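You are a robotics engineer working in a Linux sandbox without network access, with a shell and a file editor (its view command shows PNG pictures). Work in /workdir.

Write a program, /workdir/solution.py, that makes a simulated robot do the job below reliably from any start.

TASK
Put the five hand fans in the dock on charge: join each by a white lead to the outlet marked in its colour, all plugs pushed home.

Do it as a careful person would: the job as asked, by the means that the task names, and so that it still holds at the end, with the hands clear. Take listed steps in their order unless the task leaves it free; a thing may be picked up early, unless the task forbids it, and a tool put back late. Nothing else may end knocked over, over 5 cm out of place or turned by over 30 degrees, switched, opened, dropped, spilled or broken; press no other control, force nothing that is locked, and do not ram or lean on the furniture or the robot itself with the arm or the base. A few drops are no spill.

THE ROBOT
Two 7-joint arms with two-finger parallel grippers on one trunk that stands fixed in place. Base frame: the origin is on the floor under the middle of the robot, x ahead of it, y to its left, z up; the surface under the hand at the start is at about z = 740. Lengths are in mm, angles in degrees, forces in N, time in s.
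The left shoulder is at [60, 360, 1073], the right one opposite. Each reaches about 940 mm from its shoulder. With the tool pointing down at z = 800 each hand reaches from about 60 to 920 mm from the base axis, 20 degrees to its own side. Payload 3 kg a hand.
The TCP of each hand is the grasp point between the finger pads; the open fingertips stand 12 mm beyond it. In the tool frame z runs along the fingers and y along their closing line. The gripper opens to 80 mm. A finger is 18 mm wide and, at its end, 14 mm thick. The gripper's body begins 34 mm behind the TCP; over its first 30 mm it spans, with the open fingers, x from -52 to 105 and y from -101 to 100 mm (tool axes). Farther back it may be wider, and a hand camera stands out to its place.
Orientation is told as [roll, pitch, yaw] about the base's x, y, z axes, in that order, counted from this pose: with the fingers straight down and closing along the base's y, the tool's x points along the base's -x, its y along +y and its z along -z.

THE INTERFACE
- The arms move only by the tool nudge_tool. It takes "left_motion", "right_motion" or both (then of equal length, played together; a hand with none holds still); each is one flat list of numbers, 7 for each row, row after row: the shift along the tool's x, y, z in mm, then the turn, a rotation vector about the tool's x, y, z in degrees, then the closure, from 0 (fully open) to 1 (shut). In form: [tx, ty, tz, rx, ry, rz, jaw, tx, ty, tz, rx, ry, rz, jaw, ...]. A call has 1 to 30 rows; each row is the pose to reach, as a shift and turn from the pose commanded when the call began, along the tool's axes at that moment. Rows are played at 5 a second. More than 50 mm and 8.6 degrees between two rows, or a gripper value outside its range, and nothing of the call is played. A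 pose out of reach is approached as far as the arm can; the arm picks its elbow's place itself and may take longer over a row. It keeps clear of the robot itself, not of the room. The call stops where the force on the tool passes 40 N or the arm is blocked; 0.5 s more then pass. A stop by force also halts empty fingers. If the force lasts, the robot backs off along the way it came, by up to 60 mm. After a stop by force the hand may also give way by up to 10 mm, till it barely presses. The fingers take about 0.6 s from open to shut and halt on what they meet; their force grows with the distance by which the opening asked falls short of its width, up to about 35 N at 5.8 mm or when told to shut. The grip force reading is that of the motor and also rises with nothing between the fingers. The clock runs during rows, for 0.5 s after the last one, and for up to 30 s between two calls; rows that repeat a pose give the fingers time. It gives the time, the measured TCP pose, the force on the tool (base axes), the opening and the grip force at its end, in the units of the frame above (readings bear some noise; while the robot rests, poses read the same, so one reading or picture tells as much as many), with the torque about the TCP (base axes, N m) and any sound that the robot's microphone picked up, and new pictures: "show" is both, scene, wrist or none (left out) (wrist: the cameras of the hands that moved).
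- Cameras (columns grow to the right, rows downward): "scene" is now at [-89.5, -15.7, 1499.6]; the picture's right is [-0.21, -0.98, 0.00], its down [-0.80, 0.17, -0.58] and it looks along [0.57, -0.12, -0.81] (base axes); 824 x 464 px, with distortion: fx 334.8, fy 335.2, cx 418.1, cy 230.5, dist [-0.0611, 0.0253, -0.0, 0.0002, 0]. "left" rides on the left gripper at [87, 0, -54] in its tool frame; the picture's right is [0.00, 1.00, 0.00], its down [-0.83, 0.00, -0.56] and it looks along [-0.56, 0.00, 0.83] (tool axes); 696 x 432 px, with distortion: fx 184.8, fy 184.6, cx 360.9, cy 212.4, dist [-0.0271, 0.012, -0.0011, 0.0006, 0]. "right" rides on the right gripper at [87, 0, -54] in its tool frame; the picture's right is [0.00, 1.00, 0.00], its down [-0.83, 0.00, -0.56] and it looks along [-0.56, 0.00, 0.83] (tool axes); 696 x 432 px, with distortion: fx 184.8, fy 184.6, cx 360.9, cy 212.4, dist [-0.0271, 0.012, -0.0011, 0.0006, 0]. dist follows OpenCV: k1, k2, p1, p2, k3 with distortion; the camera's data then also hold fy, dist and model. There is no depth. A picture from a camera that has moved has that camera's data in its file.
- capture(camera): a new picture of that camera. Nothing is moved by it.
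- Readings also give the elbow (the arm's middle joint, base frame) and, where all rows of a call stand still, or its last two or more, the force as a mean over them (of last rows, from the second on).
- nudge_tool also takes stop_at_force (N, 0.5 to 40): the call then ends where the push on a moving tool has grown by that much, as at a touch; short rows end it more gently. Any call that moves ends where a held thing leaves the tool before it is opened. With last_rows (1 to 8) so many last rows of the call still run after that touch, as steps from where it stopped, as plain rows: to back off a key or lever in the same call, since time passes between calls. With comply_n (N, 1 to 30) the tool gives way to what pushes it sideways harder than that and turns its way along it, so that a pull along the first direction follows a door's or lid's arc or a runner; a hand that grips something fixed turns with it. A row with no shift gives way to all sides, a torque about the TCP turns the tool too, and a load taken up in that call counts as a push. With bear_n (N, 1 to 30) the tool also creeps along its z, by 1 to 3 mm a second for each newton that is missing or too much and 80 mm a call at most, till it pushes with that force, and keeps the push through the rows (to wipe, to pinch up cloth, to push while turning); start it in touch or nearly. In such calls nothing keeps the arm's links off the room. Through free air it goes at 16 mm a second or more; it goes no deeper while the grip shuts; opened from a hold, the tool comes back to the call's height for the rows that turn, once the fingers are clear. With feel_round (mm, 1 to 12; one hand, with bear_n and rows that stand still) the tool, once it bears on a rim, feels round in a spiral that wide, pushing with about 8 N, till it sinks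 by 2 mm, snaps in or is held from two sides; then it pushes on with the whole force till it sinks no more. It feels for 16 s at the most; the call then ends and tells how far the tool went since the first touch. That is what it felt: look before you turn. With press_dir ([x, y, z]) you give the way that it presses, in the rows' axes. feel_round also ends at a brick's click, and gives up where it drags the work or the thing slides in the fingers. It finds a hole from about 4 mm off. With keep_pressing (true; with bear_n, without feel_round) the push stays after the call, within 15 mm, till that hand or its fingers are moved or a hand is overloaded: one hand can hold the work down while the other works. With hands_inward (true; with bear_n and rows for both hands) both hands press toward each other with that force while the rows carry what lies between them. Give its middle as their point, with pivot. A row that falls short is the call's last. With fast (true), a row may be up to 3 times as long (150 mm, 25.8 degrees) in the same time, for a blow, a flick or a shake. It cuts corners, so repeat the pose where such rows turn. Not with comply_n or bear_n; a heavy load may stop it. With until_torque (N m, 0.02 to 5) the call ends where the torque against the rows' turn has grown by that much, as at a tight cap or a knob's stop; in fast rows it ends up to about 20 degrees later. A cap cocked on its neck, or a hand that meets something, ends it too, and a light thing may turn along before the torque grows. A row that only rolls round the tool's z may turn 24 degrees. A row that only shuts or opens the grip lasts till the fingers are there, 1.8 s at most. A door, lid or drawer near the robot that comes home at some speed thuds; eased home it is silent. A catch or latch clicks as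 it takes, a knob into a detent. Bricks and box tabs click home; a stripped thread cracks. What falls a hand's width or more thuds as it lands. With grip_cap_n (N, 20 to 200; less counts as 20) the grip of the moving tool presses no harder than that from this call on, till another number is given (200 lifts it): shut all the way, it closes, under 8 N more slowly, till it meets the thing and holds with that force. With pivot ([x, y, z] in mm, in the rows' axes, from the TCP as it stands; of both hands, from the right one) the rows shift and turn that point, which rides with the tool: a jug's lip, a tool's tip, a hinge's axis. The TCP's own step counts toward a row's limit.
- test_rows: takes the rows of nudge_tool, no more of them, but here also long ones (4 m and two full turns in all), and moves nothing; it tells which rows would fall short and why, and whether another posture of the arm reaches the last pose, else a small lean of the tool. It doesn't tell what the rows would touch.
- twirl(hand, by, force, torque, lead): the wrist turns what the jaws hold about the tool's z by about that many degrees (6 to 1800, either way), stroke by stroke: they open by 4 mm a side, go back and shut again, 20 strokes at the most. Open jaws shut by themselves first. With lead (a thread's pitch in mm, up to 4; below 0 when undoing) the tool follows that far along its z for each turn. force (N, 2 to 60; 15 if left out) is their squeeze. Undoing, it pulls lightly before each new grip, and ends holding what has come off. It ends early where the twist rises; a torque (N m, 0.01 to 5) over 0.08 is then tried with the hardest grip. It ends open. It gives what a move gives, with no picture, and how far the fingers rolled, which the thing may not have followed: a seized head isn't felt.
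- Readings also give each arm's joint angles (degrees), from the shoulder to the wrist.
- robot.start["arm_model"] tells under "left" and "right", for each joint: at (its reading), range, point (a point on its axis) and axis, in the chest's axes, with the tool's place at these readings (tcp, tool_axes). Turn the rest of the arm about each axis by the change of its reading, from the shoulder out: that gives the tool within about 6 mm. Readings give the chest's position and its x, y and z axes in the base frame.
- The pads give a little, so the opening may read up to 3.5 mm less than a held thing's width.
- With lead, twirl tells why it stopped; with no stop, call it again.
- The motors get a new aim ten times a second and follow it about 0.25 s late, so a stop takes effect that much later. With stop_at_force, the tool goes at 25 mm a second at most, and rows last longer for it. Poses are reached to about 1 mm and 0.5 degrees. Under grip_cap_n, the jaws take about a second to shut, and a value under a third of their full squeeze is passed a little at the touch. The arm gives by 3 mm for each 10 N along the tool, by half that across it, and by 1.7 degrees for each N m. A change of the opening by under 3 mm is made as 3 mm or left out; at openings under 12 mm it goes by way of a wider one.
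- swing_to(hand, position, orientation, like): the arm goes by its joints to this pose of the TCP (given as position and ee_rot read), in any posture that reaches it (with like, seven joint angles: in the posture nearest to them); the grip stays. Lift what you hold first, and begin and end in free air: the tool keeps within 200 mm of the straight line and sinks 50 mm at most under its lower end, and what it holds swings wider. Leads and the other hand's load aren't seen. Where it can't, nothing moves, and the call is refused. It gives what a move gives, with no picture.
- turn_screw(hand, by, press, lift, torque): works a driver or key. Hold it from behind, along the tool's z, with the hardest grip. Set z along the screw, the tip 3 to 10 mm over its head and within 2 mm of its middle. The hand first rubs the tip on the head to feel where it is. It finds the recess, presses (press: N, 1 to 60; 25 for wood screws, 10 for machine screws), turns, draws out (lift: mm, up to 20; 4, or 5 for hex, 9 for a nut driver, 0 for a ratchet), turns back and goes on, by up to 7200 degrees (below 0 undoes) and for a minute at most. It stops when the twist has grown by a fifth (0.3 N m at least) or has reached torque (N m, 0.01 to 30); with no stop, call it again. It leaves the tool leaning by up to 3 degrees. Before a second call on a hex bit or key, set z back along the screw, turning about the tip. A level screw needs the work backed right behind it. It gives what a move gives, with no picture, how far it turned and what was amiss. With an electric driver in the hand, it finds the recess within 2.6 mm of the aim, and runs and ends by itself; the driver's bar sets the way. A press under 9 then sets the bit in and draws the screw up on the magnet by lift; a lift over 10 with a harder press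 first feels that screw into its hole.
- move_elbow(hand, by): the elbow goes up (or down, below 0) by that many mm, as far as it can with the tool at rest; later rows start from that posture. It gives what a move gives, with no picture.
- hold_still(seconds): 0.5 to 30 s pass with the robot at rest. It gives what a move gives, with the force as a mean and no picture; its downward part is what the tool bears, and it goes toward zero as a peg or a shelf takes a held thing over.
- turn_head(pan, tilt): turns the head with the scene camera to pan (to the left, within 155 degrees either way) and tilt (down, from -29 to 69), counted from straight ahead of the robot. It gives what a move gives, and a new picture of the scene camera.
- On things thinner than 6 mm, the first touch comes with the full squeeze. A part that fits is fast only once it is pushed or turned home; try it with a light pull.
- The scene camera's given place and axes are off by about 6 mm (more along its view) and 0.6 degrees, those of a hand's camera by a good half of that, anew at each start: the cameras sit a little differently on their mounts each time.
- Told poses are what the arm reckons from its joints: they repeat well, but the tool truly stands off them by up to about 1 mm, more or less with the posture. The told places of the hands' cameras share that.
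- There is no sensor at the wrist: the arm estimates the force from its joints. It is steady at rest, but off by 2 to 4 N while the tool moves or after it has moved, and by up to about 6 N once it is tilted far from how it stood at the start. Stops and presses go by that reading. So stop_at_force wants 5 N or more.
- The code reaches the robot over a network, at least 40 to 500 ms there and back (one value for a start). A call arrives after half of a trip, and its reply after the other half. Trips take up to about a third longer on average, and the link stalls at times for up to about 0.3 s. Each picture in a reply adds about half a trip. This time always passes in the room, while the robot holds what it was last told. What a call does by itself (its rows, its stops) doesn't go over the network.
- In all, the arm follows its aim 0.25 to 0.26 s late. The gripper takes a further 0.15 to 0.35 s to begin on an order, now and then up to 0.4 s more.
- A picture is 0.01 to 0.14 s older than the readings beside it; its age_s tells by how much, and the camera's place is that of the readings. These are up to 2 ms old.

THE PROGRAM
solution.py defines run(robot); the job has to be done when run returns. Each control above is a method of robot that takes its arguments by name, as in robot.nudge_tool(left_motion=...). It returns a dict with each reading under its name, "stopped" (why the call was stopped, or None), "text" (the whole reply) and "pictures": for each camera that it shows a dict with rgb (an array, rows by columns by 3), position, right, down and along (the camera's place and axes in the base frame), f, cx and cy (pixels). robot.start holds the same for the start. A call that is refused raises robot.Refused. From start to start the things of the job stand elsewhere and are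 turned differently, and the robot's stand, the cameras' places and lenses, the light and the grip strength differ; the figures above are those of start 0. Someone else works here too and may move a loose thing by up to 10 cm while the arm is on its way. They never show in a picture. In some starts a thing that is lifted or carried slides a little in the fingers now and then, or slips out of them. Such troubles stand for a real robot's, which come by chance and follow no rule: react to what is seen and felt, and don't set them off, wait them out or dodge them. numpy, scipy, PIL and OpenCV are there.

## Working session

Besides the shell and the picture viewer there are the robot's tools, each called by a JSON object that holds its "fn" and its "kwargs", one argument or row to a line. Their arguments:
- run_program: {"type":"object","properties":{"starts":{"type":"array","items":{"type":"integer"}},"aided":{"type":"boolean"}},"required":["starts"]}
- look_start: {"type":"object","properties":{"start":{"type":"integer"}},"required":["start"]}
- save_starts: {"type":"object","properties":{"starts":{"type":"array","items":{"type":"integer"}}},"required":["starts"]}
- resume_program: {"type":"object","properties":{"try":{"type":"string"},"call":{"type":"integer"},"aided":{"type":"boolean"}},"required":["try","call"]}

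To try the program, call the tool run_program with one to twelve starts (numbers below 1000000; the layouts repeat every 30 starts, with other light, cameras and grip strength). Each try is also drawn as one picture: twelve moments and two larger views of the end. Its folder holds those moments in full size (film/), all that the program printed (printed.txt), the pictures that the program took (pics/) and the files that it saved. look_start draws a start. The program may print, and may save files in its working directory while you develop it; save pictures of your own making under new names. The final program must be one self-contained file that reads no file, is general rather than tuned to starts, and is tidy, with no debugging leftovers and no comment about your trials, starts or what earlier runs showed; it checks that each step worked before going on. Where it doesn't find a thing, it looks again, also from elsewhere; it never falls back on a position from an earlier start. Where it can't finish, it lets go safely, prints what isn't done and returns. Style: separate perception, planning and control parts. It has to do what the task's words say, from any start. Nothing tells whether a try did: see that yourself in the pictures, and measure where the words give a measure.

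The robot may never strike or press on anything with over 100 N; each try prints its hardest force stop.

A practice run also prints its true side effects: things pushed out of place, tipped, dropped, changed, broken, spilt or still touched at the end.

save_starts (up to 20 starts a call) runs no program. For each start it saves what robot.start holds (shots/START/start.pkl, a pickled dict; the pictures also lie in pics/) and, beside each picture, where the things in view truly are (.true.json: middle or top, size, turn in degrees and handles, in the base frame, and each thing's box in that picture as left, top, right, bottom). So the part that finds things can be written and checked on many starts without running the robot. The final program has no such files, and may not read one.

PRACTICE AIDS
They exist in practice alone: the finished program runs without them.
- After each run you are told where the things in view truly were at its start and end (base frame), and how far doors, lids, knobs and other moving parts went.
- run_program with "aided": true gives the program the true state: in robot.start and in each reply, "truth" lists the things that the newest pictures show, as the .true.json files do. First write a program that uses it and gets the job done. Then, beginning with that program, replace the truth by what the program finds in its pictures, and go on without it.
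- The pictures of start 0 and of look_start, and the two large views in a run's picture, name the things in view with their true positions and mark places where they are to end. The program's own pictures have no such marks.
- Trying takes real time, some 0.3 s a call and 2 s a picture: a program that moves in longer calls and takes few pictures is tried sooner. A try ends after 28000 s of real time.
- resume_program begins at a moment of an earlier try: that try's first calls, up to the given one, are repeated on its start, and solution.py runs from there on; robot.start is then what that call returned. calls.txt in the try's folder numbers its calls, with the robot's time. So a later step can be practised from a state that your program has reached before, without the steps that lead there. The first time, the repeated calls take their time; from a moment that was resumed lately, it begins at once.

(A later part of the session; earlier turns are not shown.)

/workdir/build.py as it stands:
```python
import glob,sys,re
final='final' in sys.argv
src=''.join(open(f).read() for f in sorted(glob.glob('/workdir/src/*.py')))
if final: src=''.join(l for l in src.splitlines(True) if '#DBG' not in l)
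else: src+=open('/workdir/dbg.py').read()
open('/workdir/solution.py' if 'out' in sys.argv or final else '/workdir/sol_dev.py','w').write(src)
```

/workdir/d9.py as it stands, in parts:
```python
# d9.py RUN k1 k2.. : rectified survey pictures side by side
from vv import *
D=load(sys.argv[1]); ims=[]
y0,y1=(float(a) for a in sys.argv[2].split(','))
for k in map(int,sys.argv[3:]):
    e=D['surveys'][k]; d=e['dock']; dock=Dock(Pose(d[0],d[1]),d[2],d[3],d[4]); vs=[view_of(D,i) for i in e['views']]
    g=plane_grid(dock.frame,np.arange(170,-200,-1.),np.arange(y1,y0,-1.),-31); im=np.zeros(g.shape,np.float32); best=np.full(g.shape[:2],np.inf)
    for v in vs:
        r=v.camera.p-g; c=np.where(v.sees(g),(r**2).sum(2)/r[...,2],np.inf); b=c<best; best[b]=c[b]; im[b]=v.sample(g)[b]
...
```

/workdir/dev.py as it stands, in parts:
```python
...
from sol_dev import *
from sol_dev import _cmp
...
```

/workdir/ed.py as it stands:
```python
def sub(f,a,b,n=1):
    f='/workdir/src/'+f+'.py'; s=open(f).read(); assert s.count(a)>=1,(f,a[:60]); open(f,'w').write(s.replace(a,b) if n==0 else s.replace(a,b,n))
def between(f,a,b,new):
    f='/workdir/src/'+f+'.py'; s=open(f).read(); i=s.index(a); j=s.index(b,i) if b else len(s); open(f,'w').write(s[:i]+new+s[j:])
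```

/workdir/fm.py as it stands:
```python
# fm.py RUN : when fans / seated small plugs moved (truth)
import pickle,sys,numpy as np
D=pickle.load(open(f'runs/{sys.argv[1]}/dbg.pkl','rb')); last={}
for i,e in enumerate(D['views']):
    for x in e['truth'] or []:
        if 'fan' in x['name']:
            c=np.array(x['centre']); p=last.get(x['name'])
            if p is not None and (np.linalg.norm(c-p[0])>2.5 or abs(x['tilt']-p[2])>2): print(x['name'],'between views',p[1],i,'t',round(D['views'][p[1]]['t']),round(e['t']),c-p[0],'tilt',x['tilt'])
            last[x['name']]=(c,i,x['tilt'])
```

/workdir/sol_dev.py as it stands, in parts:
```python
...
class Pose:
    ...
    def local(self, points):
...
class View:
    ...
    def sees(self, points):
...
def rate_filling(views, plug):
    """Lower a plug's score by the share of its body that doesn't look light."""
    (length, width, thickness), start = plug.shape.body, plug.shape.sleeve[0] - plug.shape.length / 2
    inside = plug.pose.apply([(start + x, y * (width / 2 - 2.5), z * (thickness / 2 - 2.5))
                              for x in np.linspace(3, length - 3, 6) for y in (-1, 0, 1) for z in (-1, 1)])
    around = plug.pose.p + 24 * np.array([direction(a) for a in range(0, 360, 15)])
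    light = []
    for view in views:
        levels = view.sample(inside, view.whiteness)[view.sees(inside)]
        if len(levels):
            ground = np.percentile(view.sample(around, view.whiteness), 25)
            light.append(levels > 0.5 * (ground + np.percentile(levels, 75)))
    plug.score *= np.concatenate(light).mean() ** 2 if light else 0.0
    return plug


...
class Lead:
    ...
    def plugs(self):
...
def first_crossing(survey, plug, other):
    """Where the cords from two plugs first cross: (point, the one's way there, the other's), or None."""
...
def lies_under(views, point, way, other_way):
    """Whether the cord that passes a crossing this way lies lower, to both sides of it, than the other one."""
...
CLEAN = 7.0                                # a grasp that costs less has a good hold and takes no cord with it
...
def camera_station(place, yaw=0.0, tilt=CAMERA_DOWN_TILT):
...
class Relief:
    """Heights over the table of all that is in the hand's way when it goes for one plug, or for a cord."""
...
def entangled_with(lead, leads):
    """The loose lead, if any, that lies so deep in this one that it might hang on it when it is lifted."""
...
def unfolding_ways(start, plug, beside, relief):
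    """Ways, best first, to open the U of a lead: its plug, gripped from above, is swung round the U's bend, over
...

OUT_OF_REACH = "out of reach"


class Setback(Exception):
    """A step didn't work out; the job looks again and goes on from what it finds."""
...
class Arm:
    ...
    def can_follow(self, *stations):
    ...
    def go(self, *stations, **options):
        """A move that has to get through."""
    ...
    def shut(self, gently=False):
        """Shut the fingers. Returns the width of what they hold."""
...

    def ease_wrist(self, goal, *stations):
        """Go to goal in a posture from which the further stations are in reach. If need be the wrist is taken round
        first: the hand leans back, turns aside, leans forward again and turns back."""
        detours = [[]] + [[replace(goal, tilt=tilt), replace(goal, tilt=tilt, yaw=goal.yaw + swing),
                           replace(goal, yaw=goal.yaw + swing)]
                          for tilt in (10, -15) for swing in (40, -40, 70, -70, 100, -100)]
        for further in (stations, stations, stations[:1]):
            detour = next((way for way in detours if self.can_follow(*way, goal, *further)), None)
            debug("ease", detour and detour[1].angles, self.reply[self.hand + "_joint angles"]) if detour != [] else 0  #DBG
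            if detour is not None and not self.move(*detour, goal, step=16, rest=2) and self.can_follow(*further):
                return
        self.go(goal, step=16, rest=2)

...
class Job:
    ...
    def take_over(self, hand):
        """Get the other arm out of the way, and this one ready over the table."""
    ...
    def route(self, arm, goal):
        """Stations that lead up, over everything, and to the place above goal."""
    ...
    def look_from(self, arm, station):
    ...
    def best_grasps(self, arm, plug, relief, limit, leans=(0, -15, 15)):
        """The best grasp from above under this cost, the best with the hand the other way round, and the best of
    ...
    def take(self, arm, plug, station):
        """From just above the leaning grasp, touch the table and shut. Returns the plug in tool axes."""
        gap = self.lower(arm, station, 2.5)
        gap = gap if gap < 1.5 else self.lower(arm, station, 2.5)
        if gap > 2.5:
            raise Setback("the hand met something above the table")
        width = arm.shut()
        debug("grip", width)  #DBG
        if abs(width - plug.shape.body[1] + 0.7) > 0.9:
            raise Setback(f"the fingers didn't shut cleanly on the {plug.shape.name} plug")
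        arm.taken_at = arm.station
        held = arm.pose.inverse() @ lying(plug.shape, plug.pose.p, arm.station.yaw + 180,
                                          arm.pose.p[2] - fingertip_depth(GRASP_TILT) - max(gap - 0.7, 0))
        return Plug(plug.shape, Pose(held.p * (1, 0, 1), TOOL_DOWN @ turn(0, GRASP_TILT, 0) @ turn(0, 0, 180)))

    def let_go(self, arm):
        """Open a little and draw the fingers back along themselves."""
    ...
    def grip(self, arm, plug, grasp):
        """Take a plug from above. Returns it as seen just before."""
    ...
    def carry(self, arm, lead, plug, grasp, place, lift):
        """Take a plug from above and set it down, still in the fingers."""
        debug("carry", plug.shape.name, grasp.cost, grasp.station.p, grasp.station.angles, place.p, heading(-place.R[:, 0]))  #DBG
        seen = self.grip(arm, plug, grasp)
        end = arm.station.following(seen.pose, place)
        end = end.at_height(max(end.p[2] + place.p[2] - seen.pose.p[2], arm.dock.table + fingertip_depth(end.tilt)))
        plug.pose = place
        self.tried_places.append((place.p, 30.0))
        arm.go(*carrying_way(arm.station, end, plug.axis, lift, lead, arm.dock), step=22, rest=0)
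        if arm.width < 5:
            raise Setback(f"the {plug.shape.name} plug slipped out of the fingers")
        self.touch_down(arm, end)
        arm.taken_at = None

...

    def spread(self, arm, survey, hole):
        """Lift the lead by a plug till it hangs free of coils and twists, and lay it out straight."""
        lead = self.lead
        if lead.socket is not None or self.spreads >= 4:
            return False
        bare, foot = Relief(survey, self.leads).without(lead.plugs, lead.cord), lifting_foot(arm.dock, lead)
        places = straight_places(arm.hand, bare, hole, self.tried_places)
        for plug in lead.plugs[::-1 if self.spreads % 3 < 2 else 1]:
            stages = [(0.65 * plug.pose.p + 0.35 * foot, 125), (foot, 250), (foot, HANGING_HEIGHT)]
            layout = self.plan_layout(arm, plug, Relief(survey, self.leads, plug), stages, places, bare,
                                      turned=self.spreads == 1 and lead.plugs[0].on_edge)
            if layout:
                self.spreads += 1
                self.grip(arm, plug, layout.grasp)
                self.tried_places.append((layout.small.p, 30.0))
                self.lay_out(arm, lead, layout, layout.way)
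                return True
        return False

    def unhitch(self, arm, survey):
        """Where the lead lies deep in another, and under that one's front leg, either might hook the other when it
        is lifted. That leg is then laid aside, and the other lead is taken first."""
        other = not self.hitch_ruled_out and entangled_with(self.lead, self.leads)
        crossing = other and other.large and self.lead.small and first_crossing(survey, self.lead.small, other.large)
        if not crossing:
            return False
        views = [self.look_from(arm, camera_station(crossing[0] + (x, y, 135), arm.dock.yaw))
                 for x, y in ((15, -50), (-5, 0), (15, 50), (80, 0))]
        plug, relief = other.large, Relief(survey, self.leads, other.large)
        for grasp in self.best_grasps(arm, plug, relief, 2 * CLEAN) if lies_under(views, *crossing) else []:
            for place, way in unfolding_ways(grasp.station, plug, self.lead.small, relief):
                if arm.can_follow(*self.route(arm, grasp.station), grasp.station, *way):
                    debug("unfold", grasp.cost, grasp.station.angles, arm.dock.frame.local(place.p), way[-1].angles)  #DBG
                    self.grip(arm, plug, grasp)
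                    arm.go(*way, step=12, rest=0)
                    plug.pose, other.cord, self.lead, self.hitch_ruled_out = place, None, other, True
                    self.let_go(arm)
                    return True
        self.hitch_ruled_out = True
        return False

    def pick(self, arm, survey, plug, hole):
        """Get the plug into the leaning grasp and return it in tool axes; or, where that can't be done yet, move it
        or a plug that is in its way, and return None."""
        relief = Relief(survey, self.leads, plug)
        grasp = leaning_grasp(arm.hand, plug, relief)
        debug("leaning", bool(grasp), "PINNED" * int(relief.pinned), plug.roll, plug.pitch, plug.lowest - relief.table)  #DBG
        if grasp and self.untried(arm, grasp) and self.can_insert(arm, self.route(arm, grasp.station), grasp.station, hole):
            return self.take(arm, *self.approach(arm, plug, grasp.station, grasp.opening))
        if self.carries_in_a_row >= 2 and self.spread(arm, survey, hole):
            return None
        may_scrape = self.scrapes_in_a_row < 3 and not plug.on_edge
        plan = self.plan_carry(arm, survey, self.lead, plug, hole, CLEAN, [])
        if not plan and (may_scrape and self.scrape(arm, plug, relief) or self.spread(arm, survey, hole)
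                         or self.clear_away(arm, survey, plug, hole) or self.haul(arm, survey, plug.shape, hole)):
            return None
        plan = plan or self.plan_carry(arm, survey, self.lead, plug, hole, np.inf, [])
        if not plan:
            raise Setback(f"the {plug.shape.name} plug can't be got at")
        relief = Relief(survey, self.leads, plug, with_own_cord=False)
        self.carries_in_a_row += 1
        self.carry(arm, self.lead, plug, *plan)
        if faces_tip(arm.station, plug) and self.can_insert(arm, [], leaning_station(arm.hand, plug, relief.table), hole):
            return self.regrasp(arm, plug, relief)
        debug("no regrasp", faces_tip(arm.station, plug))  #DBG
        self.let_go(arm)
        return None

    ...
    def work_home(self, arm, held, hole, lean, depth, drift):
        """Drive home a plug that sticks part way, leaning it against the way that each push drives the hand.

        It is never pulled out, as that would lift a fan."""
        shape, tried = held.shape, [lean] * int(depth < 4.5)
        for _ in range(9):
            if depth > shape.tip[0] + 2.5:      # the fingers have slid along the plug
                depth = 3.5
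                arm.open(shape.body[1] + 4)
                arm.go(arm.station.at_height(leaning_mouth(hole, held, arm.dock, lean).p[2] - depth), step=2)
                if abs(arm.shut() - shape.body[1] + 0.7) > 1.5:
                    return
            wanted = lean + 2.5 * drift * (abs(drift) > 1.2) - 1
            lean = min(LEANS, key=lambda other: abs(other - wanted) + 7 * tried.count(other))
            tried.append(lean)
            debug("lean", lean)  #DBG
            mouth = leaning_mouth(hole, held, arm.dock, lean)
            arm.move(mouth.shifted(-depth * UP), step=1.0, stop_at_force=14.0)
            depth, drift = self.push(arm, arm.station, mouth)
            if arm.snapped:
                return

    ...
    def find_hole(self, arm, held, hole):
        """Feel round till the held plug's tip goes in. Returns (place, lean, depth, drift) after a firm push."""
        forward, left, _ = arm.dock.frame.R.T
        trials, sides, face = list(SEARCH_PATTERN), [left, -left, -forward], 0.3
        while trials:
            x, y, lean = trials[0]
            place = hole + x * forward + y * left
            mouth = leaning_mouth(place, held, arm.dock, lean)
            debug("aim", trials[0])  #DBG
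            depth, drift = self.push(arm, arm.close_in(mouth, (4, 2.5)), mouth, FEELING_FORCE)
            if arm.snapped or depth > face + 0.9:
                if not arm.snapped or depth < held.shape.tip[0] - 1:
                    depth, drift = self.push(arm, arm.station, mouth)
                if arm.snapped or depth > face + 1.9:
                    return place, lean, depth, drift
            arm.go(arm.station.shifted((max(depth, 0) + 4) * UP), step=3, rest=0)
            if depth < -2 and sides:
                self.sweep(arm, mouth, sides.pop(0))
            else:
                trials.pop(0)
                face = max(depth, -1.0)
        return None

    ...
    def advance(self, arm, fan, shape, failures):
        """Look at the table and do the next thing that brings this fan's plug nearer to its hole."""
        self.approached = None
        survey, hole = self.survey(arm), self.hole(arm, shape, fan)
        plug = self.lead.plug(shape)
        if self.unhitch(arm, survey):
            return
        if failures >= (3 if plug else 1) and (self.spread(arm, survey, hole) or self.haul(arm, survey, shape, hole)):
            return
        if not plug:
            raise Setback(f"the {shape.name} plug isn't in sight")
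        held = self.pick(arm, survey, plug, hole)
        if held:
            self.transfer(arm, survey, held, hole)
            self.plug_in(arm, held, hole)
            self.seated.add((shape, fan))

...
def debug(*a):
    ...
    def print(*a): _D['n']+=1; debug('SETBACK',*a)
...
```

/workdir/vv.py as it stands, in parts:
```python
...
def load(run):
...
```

```bash
cd /workdir && cat > e1.py <<'E'
from ed import *
sub('h_job','''    def spread(self, arm, survey, hole):
        """Lift the lead by a plug till it hangs free of coils and twists, and lay it out straight."""''','''    def spread(self, arm, survey, hole, by=None):
        """Lift the lead by a plug till it hangs free of coils and twists, and lay it out straight."""''')
sub('h_job','''        for plug in lead.plugs[::-1 if self.spreads % 3 < 2 else 1]:''','''        for plug in [by] if by else lead.plugs[::-1 if self.spreads % 3 < 2 else 1]:''')
between('h_job','    def unhitch(','    def pick(self, arm','''    def unhitch(self, arm, survey, hole):
        """Where the lead lies deep in another, and under that one's front leg, either might hook the other when it
        is lifted. That leg is laid aside; then this lead comes free by its large plug, or the other by its small."""
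        lead, other = self.lead, not self.hitch_ruled_out and entangled_with(self.lead, self.leads)
        crossing = other and other.large and len(lead.plugs) == 2 and first_crossing(survey, lead.small, other.large)
        if not crossing:
            return False
        views = [self.look_from(arm, camera_station(crossing[0] + (x, y, 135), arm.dock.yaw))
                 for x, y in ((15, -50), (-5, 0), (15, 50), (80, 0))]
        plug, relief = other.large, Relief(survey, self.leads, other.large)
        for grasp in self.best_grasps(arm, plug, relief, 2 * CLEAN) if lies_under(views, *crossing) else []:
            for place, way in unfolding_ways(grasp.station, plug, lead.small, relief):
                if arm.can_follow(*self.route(arm, grasp.station), grasp.station, *way):
                    debug("unfold", grasp.cost, grasp.station.angles, arm.dock.frame.local(place.p), way[-1].angles)  #DBG
                    self.grip(arm, plug, grasp)
                    arm.go(*way, step=12, rest=0)
                    plug.pose, other.cord, self.hitch_ruled_out = place, None, True
                    self.let_go(arm)
                    if not self.spread(self.take_over(arm.hand), survey, hole, by=lead.large):
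                        self.lead = other
                    return True
        self.hitch_ruled_out = True
        return False

''')
sub('h_job','self.unhitch(arm, survey)','self.unhitch(arm, survey, hole)')
sub('e_trail','''    for view in views:
        profile = -ndimage''','''    for view in [view for view in views if view.sees(grid).all()] or views:
        profile = -ndimage''')
sub('h_job','''        if abs(width - plug.shape.body[1] + 0.7) > 0.9:
''','''        if not arm.holds_flat(plug.shape, 0.9):
''')
sub('h_job','''        width = arm.shut()
        debug("grip", width)  #DBG
        if not arm.holds''','''        arm.shut()
        debug("grip", arm.width)  #DBG
        if not arm.holds''')
sub('h_job','''                if abs(arm.shut() - shape.body[1] + 0.7) > 1.5:
''','''                arm.shut()
                if not arm.holds_flat(shape):
''')
sub('h_job','''        if arm.width < 5:
            raise Setback(f"the {held.shape.name} plug slipped out of the fingers")
        seen = plug_in''','''        if not arm.holds_flat(held.shape):
            raise Setback(f"the {held.shape.name} plug has turned in the fingers or slipped out")
        seen = plug_in''')
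sub('h_job','''        while trials:
''','''        while trials and arm.holds_flat(held.shape):
''')
sub('g_ctl','''    def ease_wrist(''','''    def holds_flat(self, shape, tolerance=1.5):
        """Whether the fingers are shut on the narrow sides of such a plug."""
        return abs(self.width + PADS_GIVE - shape.body[1]) <= tolerance

    def ease_wrist(''')
sub('g_ctl','''OUT_OF_REACH = "out of reach"
''','''OUT_OF_REACH = "out of reach"
PADS_GIVE = 0.7
''')
E
python3 e1.py; python3 build.py; python3 build.py out; cp -r src src_055; python3 lg.py 054_start26 590 735 150 | grep -v "aim\|push\|scene\|tether" | cut -c1-150; python3 lg.py 054_start15 77 345 150 | grep -v "aim\|push\|scene\|tether" | sed 's/leads.*\*/*/'| cut -c1-150
```

```text
602 survey 9 v79 7 plugs; l[327 145 749.] h-173 r1 p-20 s0.81 tilt69 / s[342 202 747.] h179 r90 p-0 s0.63 tilt90 / l[339 191 749.] h177 r90 p0 s0.53 t
602 lane [16.6 125.2 8.1] 0.89
602 leads [0,-203 -36,-216 d14c] [-84,-208 -131,-207 d13c] [-77,162 - d60] *[- -92,104 d16]
602 leaning False 0.66 -19.69 -1.37
602 carry large 0.0 [326.9 144.7 755.4] [-172.7 0 0 ] [277.5 190 744.7] -30.0
622 close 84 l[325 145 748.] h-173 r1 p-20 s0.79 e[-2.4 0.1 1.6] tilt69
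628 grip 16.2
633 ! left hand out of reach, approached as far as the arm can: row 9 (row 9: joint 1, 4 at its end (1 is at the shoulder); short by 15.0 mm and 0.0 d
633 stopped out of reach [-1.4 -1.4 -0.4]
633 SETBACK the left arm didn't get through.
634 ! left hand out of reach, approached as far as the arm can: row 1 (row 1: joint 1, 4 at its end (1 is at the shoulder); short by 17.0 mm and 0.0 d
665 survey 10 v85 7 plugs; l[327 145 748.] h-173 r5 p-18 s0.82 tilt71 / s[327 204 747.] h-174 r90 p-0 s0.72 tilt90 / s[318 190 751.] h-179 r83 p4 s0.6
665 lane [16.3 139.6 13.1] 0.88
665 leads [0,-203 -36,-217 d10c] [-84,-208 -132,-208 d12c] [-92,163 - d60] [-101,150 - d60] *[- -92,105 d26]
665 leaning False 5.48 -18.45 -1.9
665 carry large 1.2 [326.7 145.5 756.8] [7.5 -15 0 ] [277.5 145 744.7] -15.0
682 close 90 l[327 146 748.] h-172 r5 p-18 s0.84 e[-0.2 0 0.8] tilt71
688 grip 16.2
699 down 2.79 [-2.1 0.4 -0.1]
704 caged 91 l[280 145 745.] h179 r0 p-0 s0.78 e[-1.1 0.4 -0.2] tilt89
710 grip 16.5
710 transfer 0 6 [-130 57 -34.]
734 after 93
734 FAN 3 -168.0
77 survey 0 v5 10 plugs; 
77 FAN 2 -170.0
108 survey 1 v18 10 plugs; 
108 *[-72,-42 -105,-60 d85]
108 overlaps [0, 766, 0, 0]
108 leaning False 0.01 -0.03 0.48
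108 carry small 0.0 [448.1 46.7 752.8] [-61.7 0 0 ] [376.5 134 743.3] -90.0
125 close 23 s[447 49 744.] h118 r0 p-0 s0.93 e[-0.8 -0.2 0.2] tilt90
131 grip 12.2
142 stopped stopped in row 8 (right hand): the force on the tool changed by as much as was asked; the [0.4 -1 -0.7]
142 SETBACK the right arm didn't get through.
161 survey 2 v24 10 plugs; 
161 *[-159,43 -133,-23 d112]
161 leaning True 0.03 0.01 0.56
179 close 29 s[361 132 744.] h53 r0 p0 s0.76 e[0.7 0.7 3.1] tilt90
186 grip 6.7
186 SETBACK the fingers didn't shut cleanly on the small plug.
209 survey 3 v30 10 plugs; 
209 *[-161,42 -133,-23 d88]
209 leaning False 0.02 -0.0 0.54
209 carry small 2.7 [364.3 140 754.7] [56.2 -15 0 ] [386.5 164 743.3] -105.0
230 close 36 s[360 133 744.] h57 r0 p-0 s0.72 e[-0.9 0.9 3.2] tilt90
236 grip 13.0
242 no regrasp False
263 survey 4 v37 10 plugs; 
263 *[-138,65 -133,-22 d83]
263 leaning False 0.03 -0.05 0.51
263 layout right large 0.0 [179.9 0 0 ] [-89.9 0 0 ] [[-82.0, -390.0, -30.0], [-82.0, -5.0, -29.0]]
284 close 43 l[387 67 745.] h-0 r0 p0 s0.83 e[-1.1 0.5 -0.6] tilt90
291 grip 16.2
342 survey 5 v44 10 plugs; l[448 70 749.] h118 r90 p0 s0.81 tilt90 / s[456 -103 747.] h-87 r90 p-0 s0.59 tilt72 / s[450 -79 744.] h76 r0 p0 s0.58 tilt
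342 *[- -72,-19 d60]
342 SETBACK the small plug isn't in sight.
```

{"fn": "run_program", "kwargs": {
  "starts": [56,57,30],
  "aided": true
}}

```text
start 56: the program ran to its end; ended at 2422 s after 1551 calls; force stops 2, the hardest at 40 N; side effects: none; picture: runs/055_start56/film.png
truly, at the start (base frame, mm): white lead middle [380.0, 321.0, 745.0]; large plug middle [377.0, 209.0, 744.0], turned -178.0 degrees; small plug middle [415.0, 217.0, 744.0], turned -174.0 degrees; white lead middle [351.0, 312.0, 743.0]; large plug middle [290.0, 220.0, 744.0], turned 160.0 degrees; small plug middle [325.0, 203.0, 744.0], turned 157.0 degrees; white lead middle [261.0, -14.0, 742.0]; large plug middle [294.0, 92.0, 744.0], turned -27.0 degrees; small plug middle [328.0, 75.0, 744.0], turned -27.0 degrees; white lead middle [429.0, -277.0, 742.0]; large plug middle [385.0, -178.0, 744.0], turned 20.0 degrees; small plug middle [420.0, -165.0, 744.0], turned 20.0 degrees; white lead middle [336.0, -281.0, 742.0]; large plug middle [299.0, -176.0, 744.0], turned 10.0 degrees; small plug middle [336.0, -169.0, 744.0], turned 10.0 degrees; yellow hand fan middle [547.0, 260.0, 769.0], turned -90.0 degrees
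truly, at the end (base frame, mm): white lead middle [490.0, -79.0, 816.0]; large plug middle [420.0, -5.0, 788.0], turned -89.0 degrees; small plug middle [537.0, -180.0, 794.0], turned 90.0 degrees; white lead middle [465.0, 177.0, 862.0]; large plug middle [420.0, 130.0, 788.0], turned -90.0 degrees; small plug middle [534.0, 154.0, 797.0], turned 90.0 degrees; white lead middle [498.0, -18.0, 807.0]; large plug middle [420.0, 40.0, 788.0], turned 90.0 degrees; small plug middle [537.0, 40.0, 794.0], turned 88.0 degrees; white lead middle [523.0, 143.0, 815.0]; large plug middle [420.0, 85.0, 788.0], turned 90.0 degrees; small plug middle [538.0, 260.0, 794.0], turned 90.0 degrees; white lead middle [496.0, -107.0, 798.0]; large plug middle [419.0, -50.0, 788.0], turned 90.0 degrees; small plug middle [537.0, -70.0, 794.0], turned 89.0 degrees; yellow hand fan middle [547.0, 260.0, 769.0], turned -90.0 degrees
seated 10 setbacks 8

start 57: the program ran to its end; ended at 1181 s after 861 calls; force stops 0; side effects: none; picture: runs/055_start57/film.png
truly, at the start (base frame, mm): white lead middle [568.0, 282.0, 743.0]; large plug middle [585.0, 173.0, 744.0], turned -161.0 degrees; small plug middle [621.0, 185.0, 744.0], turned -160.0 degrees; white lead middle [517.0, 266.0, 742.0]; large plug middle [500.0, 154.0, 744.0], turned 179.0 degrees; small plug middle [536.0, 161.0, 744.0], turned -175.0 degrees; white lead middle [562.0, -180.0, 742.0]; large plug middle [513.0, -80.0, 744.0], turned 16.0 degrees; small plug middle [549.0, -69.0, 744.0], turned 16.0 degrees; white lead middle [618.0, -336.0, 742.0]; large plug middle [580.0, -231.0, 745.0], turned 10.0 degrees; small plug middle [617.0, -225.0, 744.0], turned 10.0 degrees; white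 lead middle [598.0, -433.0, 742.0]; large plug middle [525.0, -349.0, 744.0], turned 31.0 degrees; small plug middle [558.0, -330.0, 744.0], turned 31.0 degrees; yellow hand fan middle [747.0, 160.0, 769.0], turned -90.0 degrees
truly, at the end (base frame, mm): white lead middle [667.0, 99.0, 809.0]; large plug middle [620.0, -15.0, 788.0], turned 90.0 degrees; small plug middle [737.0, 160.0, 794.0], turned 91.0 degrees; white lead middle [689.0, 87.0, 796.0]; large plug middle [620.0, 29.0, 788.0], turned 91.0 degrees; small plug middle [737.0, 50.0, 794.0], turned 91.0 degrees; white lead middle [701.0, -116.0, 808.0]; large plug middle [620.0, -60.0, 788.0], turned 90.0 degrees; small plug middle [738.0, -60.0, 794.0], turned 90.0 degrees; white lead middle [716.0, -176.0, 810.0]; large plug middle [621.0, -105.0, 788.0], turned -90.0 degrees; small plug middle [738.0, -280.0, 794.0], turned 90.0 degrees; white lead middle [703.0, -123.0, 806.0]; large plug middle [620.0, -150.0, 788.0], turned -90.0 degrees; small plug middle [737.0, -171.0, 794.0], turned 91.0 degrees
seated 10 setbacks 2

start 30: the program ran to its end; ended at 1625 s after 799 calls; force stops 1, the hardest at 40 N; side effects: none; picture: runs/055_start30/film.png
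truly, at the start (base frame, mm): white lead middle [469.0, 284.0, 742.0]; large plug middle [478.0, 170.0, 744.0], turned -171.0 degrees; small plug middle [513.0, 188.0, 744.0], turned -169.0 degrees; white lead middle [441.0, 308.0, 743.0]; large plug middle [399.0, 208.0, 744.0], turned 172.0 degrees; small plug middle [433.0, 196.0, 744.0], turned 167.0 degrees; white lead middle [362.0, -39.0, 742.0]; large plug middle [400.0, 65.0, 744.0], turned -30.0 degrees; small plug middle [433.0, 46.0, 744.0], turned -30.0 degrees; white lead middle [491.0, -382.0, 743.0]; large plug middle [516.0, -266.0, 744.0], turned -15.0 degrees; small plug middle [532.0, -293.0, 744.0], turned -8.0 degrees; white lead middle [433.0, -429.0, 745.0]; large plug middle [390.0, -329.0, 744.0], turned 22.0 degrees; small plug middle [328.0, -411.0, 730.0], turned 122.0 degrees; yellow hand fan middle [647.0, 160.0, 769.0], turned -90.0 degrees
truly, at the end (base frame, mm): white lead middle [567.0, 104.0, 810.0]; large plug middle [520.0, -15.0, 788.0], turned 91.0 degrees; small plug middle [638.0, 160.0, 794.0], turned 92.0 degrees; white lead middle [586.0, 87.0, 796.0]; large plug middle [519.0, 30.0, 788.0], turned 91.0 degrees; small plug middle [637.0, 50.0, 794.0], turned 91.0 degrees; white lead middle [598.0, -118.0, 809.0]; large plug middle [520.0, -60.0, 788.0], turned 90.0 degrees; small plug middle [638.0, -60.0, 794.0], turned 89.0 degrees; white lead middle [524.0, -213.0, 828.0]; large plug middle [520.0, -105.0, 788.0], turned -91.0 degrees; small plug middle [516.0, -288.0, 745.0], turned -38.0 degrees; white lead middle [598.0, -107.0, 817.0]; large plug middle [521.0, -150.0, 788.0], turned -90.0 degrees; small plug middle [637.0, -170.0, 794.0], turned 90.0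 degrees
seated 9 setbacks 3
```

```bash
cd /workdir; for s in 56 57 30; do python3 fm.py 055_start$s; python3 ov.py 055_start$s; done
```

```text
blue hand fan between views 154 160 t 1214 1262 [-2.  1.  3.] tilt 5

74 FAN2 carrys SNAP(2) carryl SNAP(2) 
278 FAN1 heights 1.94 5.2 313:unfold 
  333 !left arm didn't get through. 385:40N heights 2.33 5.5 385:unfold 
  403 !left arm didn't get through. 455:40N heights 2.16 5.9 SNAP(2) scrapel carryl 
  582 !left arm didn't get through. scrapel scrapel carryl 
  715 !left arm didn't get through. 865:sweep 
  888 !large plug didn't go into its hole. carryl SNAP(21) 
989 FAN3 SNAP(2) carryl SNAP(3) 
1141 FAN0 1173:haul 1218:haul 1260:thud carrys SNAP(2) 1359:haul SNAP(2) 
1466 FAN4 carrys 1530:spreadl carrys carrys 1683:spreadl carrys carrys 
  1811 !right arm didn't get through. 1829:spreads carrys 
  1912 !right arm didn't get through. carrys 
  1943 !right arm didn't get through. 1964:spreads carrys carrys SNAP(2) scrapel scrapel scrapel 2311:haul SNAP(2) 2418:final

74 FAN2 carrys SNAP(2) 
  188 !large plug can't be got at. carryl SNAP(2) 
304 FAN1 SNAP(2) carryl SNAP(4) 
473 FAN3 491:spreadl carrys SNAP(2) carryl SNAP(2) 
712 FAN0 SNAP(2) carryl SNAP(2) 
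901 FAN4 
  934 !small plug can't be got at. 967:spreadl SNAP(1) carryl SNAP(3) 1176:final

86 FAN2 carrys carrys SNAP(2) carryl SNAP(2) 
360 FAN1 heights 5.71 2.97 SNAP(7) carryl SNAP(2) 
595 FAN3 618:PINNED 618:spreadl SNAP(2) carryl SNAP(3) 
853 FAN0 SNAP(3) carryl carryl SNAP(2) 
1110 FAN4 1129:final 
1168 FAN4 carrys 
  1222 !fingers met something above table. 1245:haul 1314:haul 1378:haul 1465:40N SNAP(2) 1574:pop SNAP(2) 1619:final 
  1619 !The small plug of fan 5 from left has come out. 
  1625 !Not done: small plug for fan 5 from left isn't home.
```

```bash
cd /workdir && python3 lg.py 055_start56 300 480 190 | grep -v "aim\|push\|scene\|tether" | sed 's/leads.*\*/*/'; echo; python3 lg.py 055_start30 1105 1625 150 | grep -v "aim\|tether" | sed 's/leads.*\*/*/'
```

```text
313 heights 1.94 5.2
313 unfold 0.0 [91.6 0 0 ] [-97.7 481.7 -29.5] [-68.4 0 0 ]
320 close 51 l[378 209 745.] h-88 r0 p0 s0.76 e[-0.4 -0.7 -1.4] tilt90
326 grip 16.2
333 ! left hand out of reach, approached as far as the arm can: row 11 (row 11: the arm would meet the robot's body; short by 9.0 mm and 3.0 degrees)
333 stopped out of reach [0.3 -1 -0.3]
333 SETBACK the left arm didn't get through.
364 survey 5 v52 8 plugs; 
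364 *[-95,162 -129,179 d8c] [-4,173 -42,166 d17c]
364 overlaps [0, 0, 3100]
385 ! stopped in row 12  at 40 N (the readin
385 heights 2.33 5.5
385 unfold 0.0 [-86.3 0 0 ] [-119.2 501.1 -29.5] [-246.3 0 0 ]
391 close 61 l[378 207 746.] h-85 r0 p-0 s0.67 e[0.1 -0.8 0.5] tilt86
397 grip 16.2
403 ! left hand out of reach, approached as far as the arm can: row 4 (row 4: joint 4, 7 at its end (1 is at the shoulder); short by 12.0 mm and 5.0 degrees
403 stopped out of reach [0.3 -0.2 -0.6]
403 SETBACK the left arm didn't get through.
435 survey 6 v62 8 plugs; 
435 *[-94,163 -129,179 d7c] [0,-203 -35,-217 d28c] [-1,169 -42,165 d20c]
435 overlaps [0, 0, 3361]
455 ! stopped in row 12  at 40 N (the readin
455 heights 2.16 5.9
455 leaning True 0.0 -0.02 0.47
460 close 72 s[325 204 745.] h-113 r0 p-0 s0.93 e[0.9 0.1 -0.7] tilt90
466 grip 12.2
466 transfer 0 4 [-130 143.1 -34 ]

1110 after 110
1110 FAN 4 -168.0
1129 final 115
1168 survey 12 v116 2 plugs; s[490 -314 747.] h40 r90 p0 s0.74 tilt90 / l[491 -293 749.] h44 r90 p-0 s0.59 tilt90
1168 FAN 4 -168.0
1200 survey 13 v126 2 plugs; s[490 -313 747.] h40 r90 p0 s0.69 tilt90 / s[491 -293 744.] h43 r0 p-0 s0.48 FALSE
1200 *[-30,-253 - d60]
1200 leaning False 89.98 0.01 0.48
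1200 cord [[-49.0, -270.0, -27.0], [-75.0, -286.0, -27.0], [-99.0, -302.0, -31.0], [-123.0, -320.0, -32.0], [-145.0, -340.0, -30.0], [-166.0, -361.0, -26.0
1200 carry small 10.45 [482.7 -319.6 759.1] [-139.9 -15 0 ] [448.4 -269.5 743.5] -105.0
1217 close 131 s[491 -312 747.] h40 r90 p0 s0.87 e[-1 -0.7 0.2] tilt90
1222 down 8.05 [-0.4 0.3 0.7]
1222 SETBACK the fingers met something above the table.
1245 survey 14 v132 2 plugs; s[490 -313 747.] h40 r90 p0 s0.62 tilt90 / l[490 -292 749.] h42 r90 p0 s0.58 tilt90
1245 *[-30,-253 - d60]
1245 leaning False 89.99 0.02 0.46
1245 cord [[-49.0, -270.0, -27.0], [-74.0, -286.0, -27.0], [-99.0, -302.0, -30.0], [-122.0, -321.0, -32.0], [-145.0, -340.0, -32.0], [-166.0, -359.0, -25.0
1245 haul 70.0 9.23 [416.7 -363.7 751.7] 36.4 [427.5 -254.5 743.5] -90.0
1272 grip 2.8
1291 after 137
1314 survey 15 v138 3 plugs; s[440 -251 747.] h86 r90 p0 s0.89 tilt90 / l[416 -242 749.] h101 r90 p0 s0.73 tilt90 / l[425 -338 749.] h95 r90 p0 s0.38 FALSE
1314 *[-80,-191 -104,-182 d116]
1314 leaning False 89.97 0.0 0.5
1314 cord [[-83.0, -216.0, -27.0], [-87.0, -246.0, -24.0], [-94.0, -274.0, -16.0], [-94.0, -302.0, -7.0], [-91.0, -331.0, -1.0], [-90.0, -360.0, 4.0], [-84
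1314 haul 25.0 6.79 [434.4 -295.5 756 ] 82.09 [397.5 -179.5 743.5] -105.0
1339 grip 2.3
1355 after 143
1378 survey 16 v144 2 plugs; 
1378 *[-132,-110 -113,-102 d81c]
1378 leaning False 0.0 -0.03 0.48
1378 cord [[-141.0, -134.0, -30.0], [-149.0, -162.0, -29.0], [-148.0, -192.0, -27.0], [-136.0, -219.0, -27.0], [-128.0, -248.0, -29.0], [-126.0, -277.0, -3
1378 haul 50.0 12.21 [370 -236.4 758.4] -88.05 [447.5 -209.5 743.5] -105.0
1399 down -1.33 [-1.1 -0.4 -0.3]
1404 grip 2.7
1419 after 149
1443 survey 17 v150 2 plugs; 
1443 *[-63,-136 -112,-104 d35c]
1443 leaning True 0.01 -0.05 0.49
1459 close 155 s[457 -195 744.] h55 r0 p-0 s0.92 e[-0.5 -0.4 1.1] tilt86
1465 ! stopped in row 5  at 40 N (the reading
1467 grip 12.0
1467 transfer 0 4 [-130 -220.2 -34 ]
1476 scene 16 [-100 -193 412.] [-124 -158 47.] 18
1479 scene 17 [-107 -188 412.] [-129 -213 39.] 7
1482 scene 18 [-107 -188 342.] [-134 -226 -12.] 21
1485 scene 19 [-21 -201 251.] [0 -90 14.] 5
1491 ease [40 10 0.] [57.8, 38.4, -57.3, 139.7, -36.4, -32.8, 58.7]
1500 ease [40 10 0.] [-5.6, 26.4, 23.0, 140.3, 34.3, -32.2, -25.4]
1518 push [-0.7 -0.3 -2.8] [-1.4 -1.2 1.2] False 12.0
1522 push [0.1 -0.2 -6.3] [-1.4 -1.6 4.2] True 12.0
1527 after 157
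1547 survey 18 v158 1 plugs; 
1547 lane [14.3 -241.4 -0.4] 0.88
1547 *[- -93,-243 d19]
1547 leaning True 0.02 -0.02 0.46
1560 close 163 l[427 -303 745.] h177 r0 p-0 s0.89 e[0.2 0.2 -0.7] tilt90
1568 grip 16.3
1568 transfer 0 6 [-130 -58.5 -34 ]
1574 ! heard: pop, thud
1590 push [0 -0.4 -4.6] [0.3 -1.5 2.8] False 16.2
1593 push [-0.1 -0.3 -9.3] [-1.1 -1.2 3.2] True 16.2
1598 after 165
1619 final 170
1619 stands small 0.11
1619 SETBACK The small plug of fan 5 from the left has come out.
1625 SETBACK Not done: the small plug for fan 5 from the left isn't home.
```

```bash
cd /workdir && grep -h "out of reach, app" runs/0[345]*/log.txt | sed 's/.*as the arm can: //' | sed 's/[0-9.]\+/N/g' | cut -c1-100 | sort | uniq -c | sort -rn | head -12; grep -n " 32[0-9]\.[0-9] s\| 33[0-9]\.[0-9] s" runs/055_start56/calls.txt | head -14; grep -h "out of reach, app" runs/04[5-7]*/log.txt runs/05[3-5]*/log.txt | grep -v stretched | grep -o "short by [0-9]*" | awk '{print $3}' | sort -n | uniq -c | tr '\n' ';'; cat kin.py | head -40
```

```text
    129 row N (row N: the arm is stretched; short by N mm and N degrees)
    127 row N (row N: the arm would meet the robot's body; short by N mm and N degrees)
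     63 row N (row N: joint N at its end (N is at the shoulder); short by N mm and N degrees)
     33 row N (row N: joint N, N at its end (N is at the shoulder); short by N mm and N degrees
     17 row N
      6 row N (row N: the arm would meet the other arm; short by N mm and N degrees)
      4 row N (row N: joint N, N at its end (N is at the shoulder); short by N mm and N degrees)
      3 row N (row N: joint N at its end (N is at the shoulder); short by N mm and N degrees) | 
      2 row N (row N: the arm would meet the other arm; short by N mm and N degrees) | stopped
      2 row N (row N: joint N, N, N at its end (N is at the shoulder); short by N mm and N degre
      1 row N (row N: joint N, N at its end (N is at the shoulder); short by N mm and N degr
      1 row N (row N: joint N at its end (N is at the shoulder); short by N mm and N degrees) 
192:192 320.0 s nudge_tool
193:193 320.1 s capture
194:194 321.7 s nudge_tool
195:195 323.1 s nudge_tool
196:196 324.6 s nudge_tool
197:197 326.0 s nudge_tool
198:198 330.6 s nudge_tool
199:199 333.4 s nudge_tool
200:200 338.1 s nudge_tool
      2 3;      1 4;      2 5;      1 6;      2 7;      1 8;      4 9;      1 10;      1 12;      2 15;      1 16;      6 17;      6 18;      4 20;      5 21;      1 24;      2 26;      1 31;      2 32;      2 33;      4 34;      1 35;      2 36;      1 37;      1 38;      1 39;from dev import *
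st=pickle.load(open('shots/1/start.pkl','rb'))
class K:
    def __init__(s,hand):
        m=st['arm_model'][hand]; s.at=np.array(m['at']); s.pt=np.array(m['point'])+(0,0,1073.1); s.ax=np.array(m['axis']); s.rng=np.array(m['range']); s.tcp=np.array(m['tcp'])+(0,0,1073.1); s.R=np.array(m['tool_axes']).T; s.hand=hand
    def fk(s,q):
        P=Pose(np.zeros(3),np.eye(3)); pts=[];axs=[]
        for k in range(7):
            pts.append(P.apply(s.pt[k])); axs.append(P.R@s.ax[k]); R=turn(*(s.ax[k]*(q[k]-s.at[k]))); P=P@Pose(s.pt[k]-R@s.pt[k],R)
        return Pose(P.apply(s.tcp),P.R@s.R),np.array(pts),np.array(axs)
    def J(s,q):
        T,p,a=s.fk(q); return T,np.vstack([np.cross(a,T.p-p).T*np.pi/180,a.T*5])
    def ik(s,q,G):
        q=np.array(q,float)
        for i in range(100):
            T,J=s.J(q); e=np.r_[G.p-T.p,5*rotvec_of(G.R@T.R.T)]
            if np.linalg.norm(e)<.1: return q
            d=J.T@np.linalg.solve(J@J.T+.05*np.eye(6),e); q+=d*min(1,15/abs(d).max())
    def loop(s,q,G,step=8):
        out=[];n0=None
        for i in range(150):
            n=np.linalg.svd(s.J(q)[1])[2][-1]
            if n0 is not None and n@n0<0:n=-n
            n0=n;q=s.ik(q+step*n,G); out.append(q)
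        return out
if __name__=='__main__':
    k=K('right'); print(k.fk([-101.6, -23.8, 130.7, 159.5, 11.8, -31.3, 25.5])[0].p,k.fk([-101.6, -23.8, 130.7, 159.5, 11.8, -31.3, 25.5])[1][3])
    for p in [(520,-200,795),(420,-100,795),(637,-330,800),(520,0,795)]:
        G=Station(vec(*p),0,42).pose; q=k.ik([-20,10,0,140,0,0,0],G); print(p); last=None
        for q in k.loop(q,G,10)+k.loop(q,G,-10)[:0]:
            e=k.fk(q)[1][3]
            if e[2]>1080 and (last is None or np.linalg.norm(e-last)>75): print('  ',wrap(q).round(),e.round()); last=e
```

```bash
cd /workdir && python3 vv.py 055_start30 3 1.1 130,40,590,330 116 144 157 159 163 165; python3 - <<'E'
from vv import *
D=load('055_start30')
for i in (158,159,160,161,162,126,127,128,129): print(i,D['views'][i]['tool'][0].round())
E
cp v/m.png v/m1.png; python3 d9.py 055_start30 -470,-40 13 15 16 17 18 5
```

```text
158 [ 532. -369.  884.]
159 [ 442. -259.  880.]
160 [ 517. -148.  895.]
161 [442. -39. 880.]
162 [517.  71. 896.]
126 [517.  70. 894.]
127 [442. -40. 880.]
128 [ 517. -150.  895.]
129 [ 442. -260.  880.]
```

View /workdir/v/m.png

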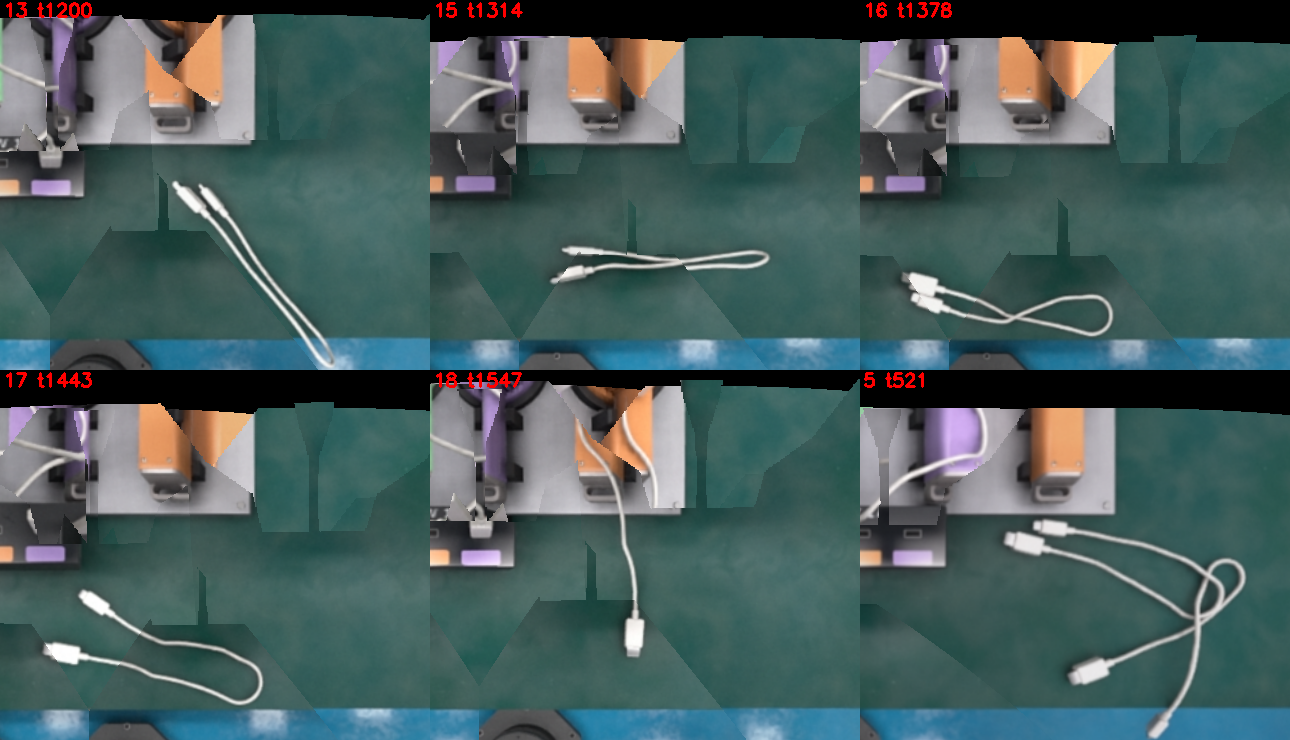

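```bash
cd /workdir; ls; wc -l src/*.py; cat build.py
```

```text
a1.py
a2.py
build.py
cal16.pkl
d1.py
d10.py
d11.py
d12.py
d13.py
d14.py
d15.py
d16.py
d2.py
d20.py
d21.py
d22.py
d23.py
d24.py
d25.py
d26.py
d27.py
d28.py
d29.py
d3.py
d30.py
d4.py
d5.py
d6.py
d7.py
d8.py
d9.py
dbg.py
dev.py
e1.py
e2.py
e3.py
e4.py
e5.py
e6.py
e7.py
e8.py
e9.py
ed.py
exp1.py
fm.py
go.py
kin.py
layouts.pkl
lg.py
lib0.py
lib1.py
mont.py
ov.py
p1.py
pics
res.py
runs
sc.py
shots
sol_dev.py
solution.py
src
src_023
src_031
src_031b
src_036
src_040
src_044
src_045
src_046
src_051
src_055
st1.py
st2.py
st3.py
start0
t_cal.py
t_cord.py
t_dock.py
t_fin.py
t_geo.py
t_id.py
t_pitch.py
t_plug.py
t_stand.py
t_sur.py
t_teth.py
tile.py
v
vv.py
x1.py
x2.py
x3.py
x4.py
x5.py
xl.py
   149 src/a_base.py
    82 src/b_view.py
   166 src/c_dock.py
   215 src/d_plug.py
   249 src/e_table.py
   126 src/e_trail.py
   536 src/f_plan.py
   179 src/g_ctl.py
   740 src/h_job.py
  2442 total
import glob,sys,re
final='final' in sys.argv
src=''.join(open(f).read() for f in sorted(glob.glob('/workdir/src/*.py')))
if final: src=''.join(l for l in src.splitlines(True) if '#DBG' not in l)
else: src+=open('/workdir/dbg.py').read()
open('/workdir/solution.py' if 'out' in sys.argv or final else '/workdir/sol_dev.py','w').write(src)
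```

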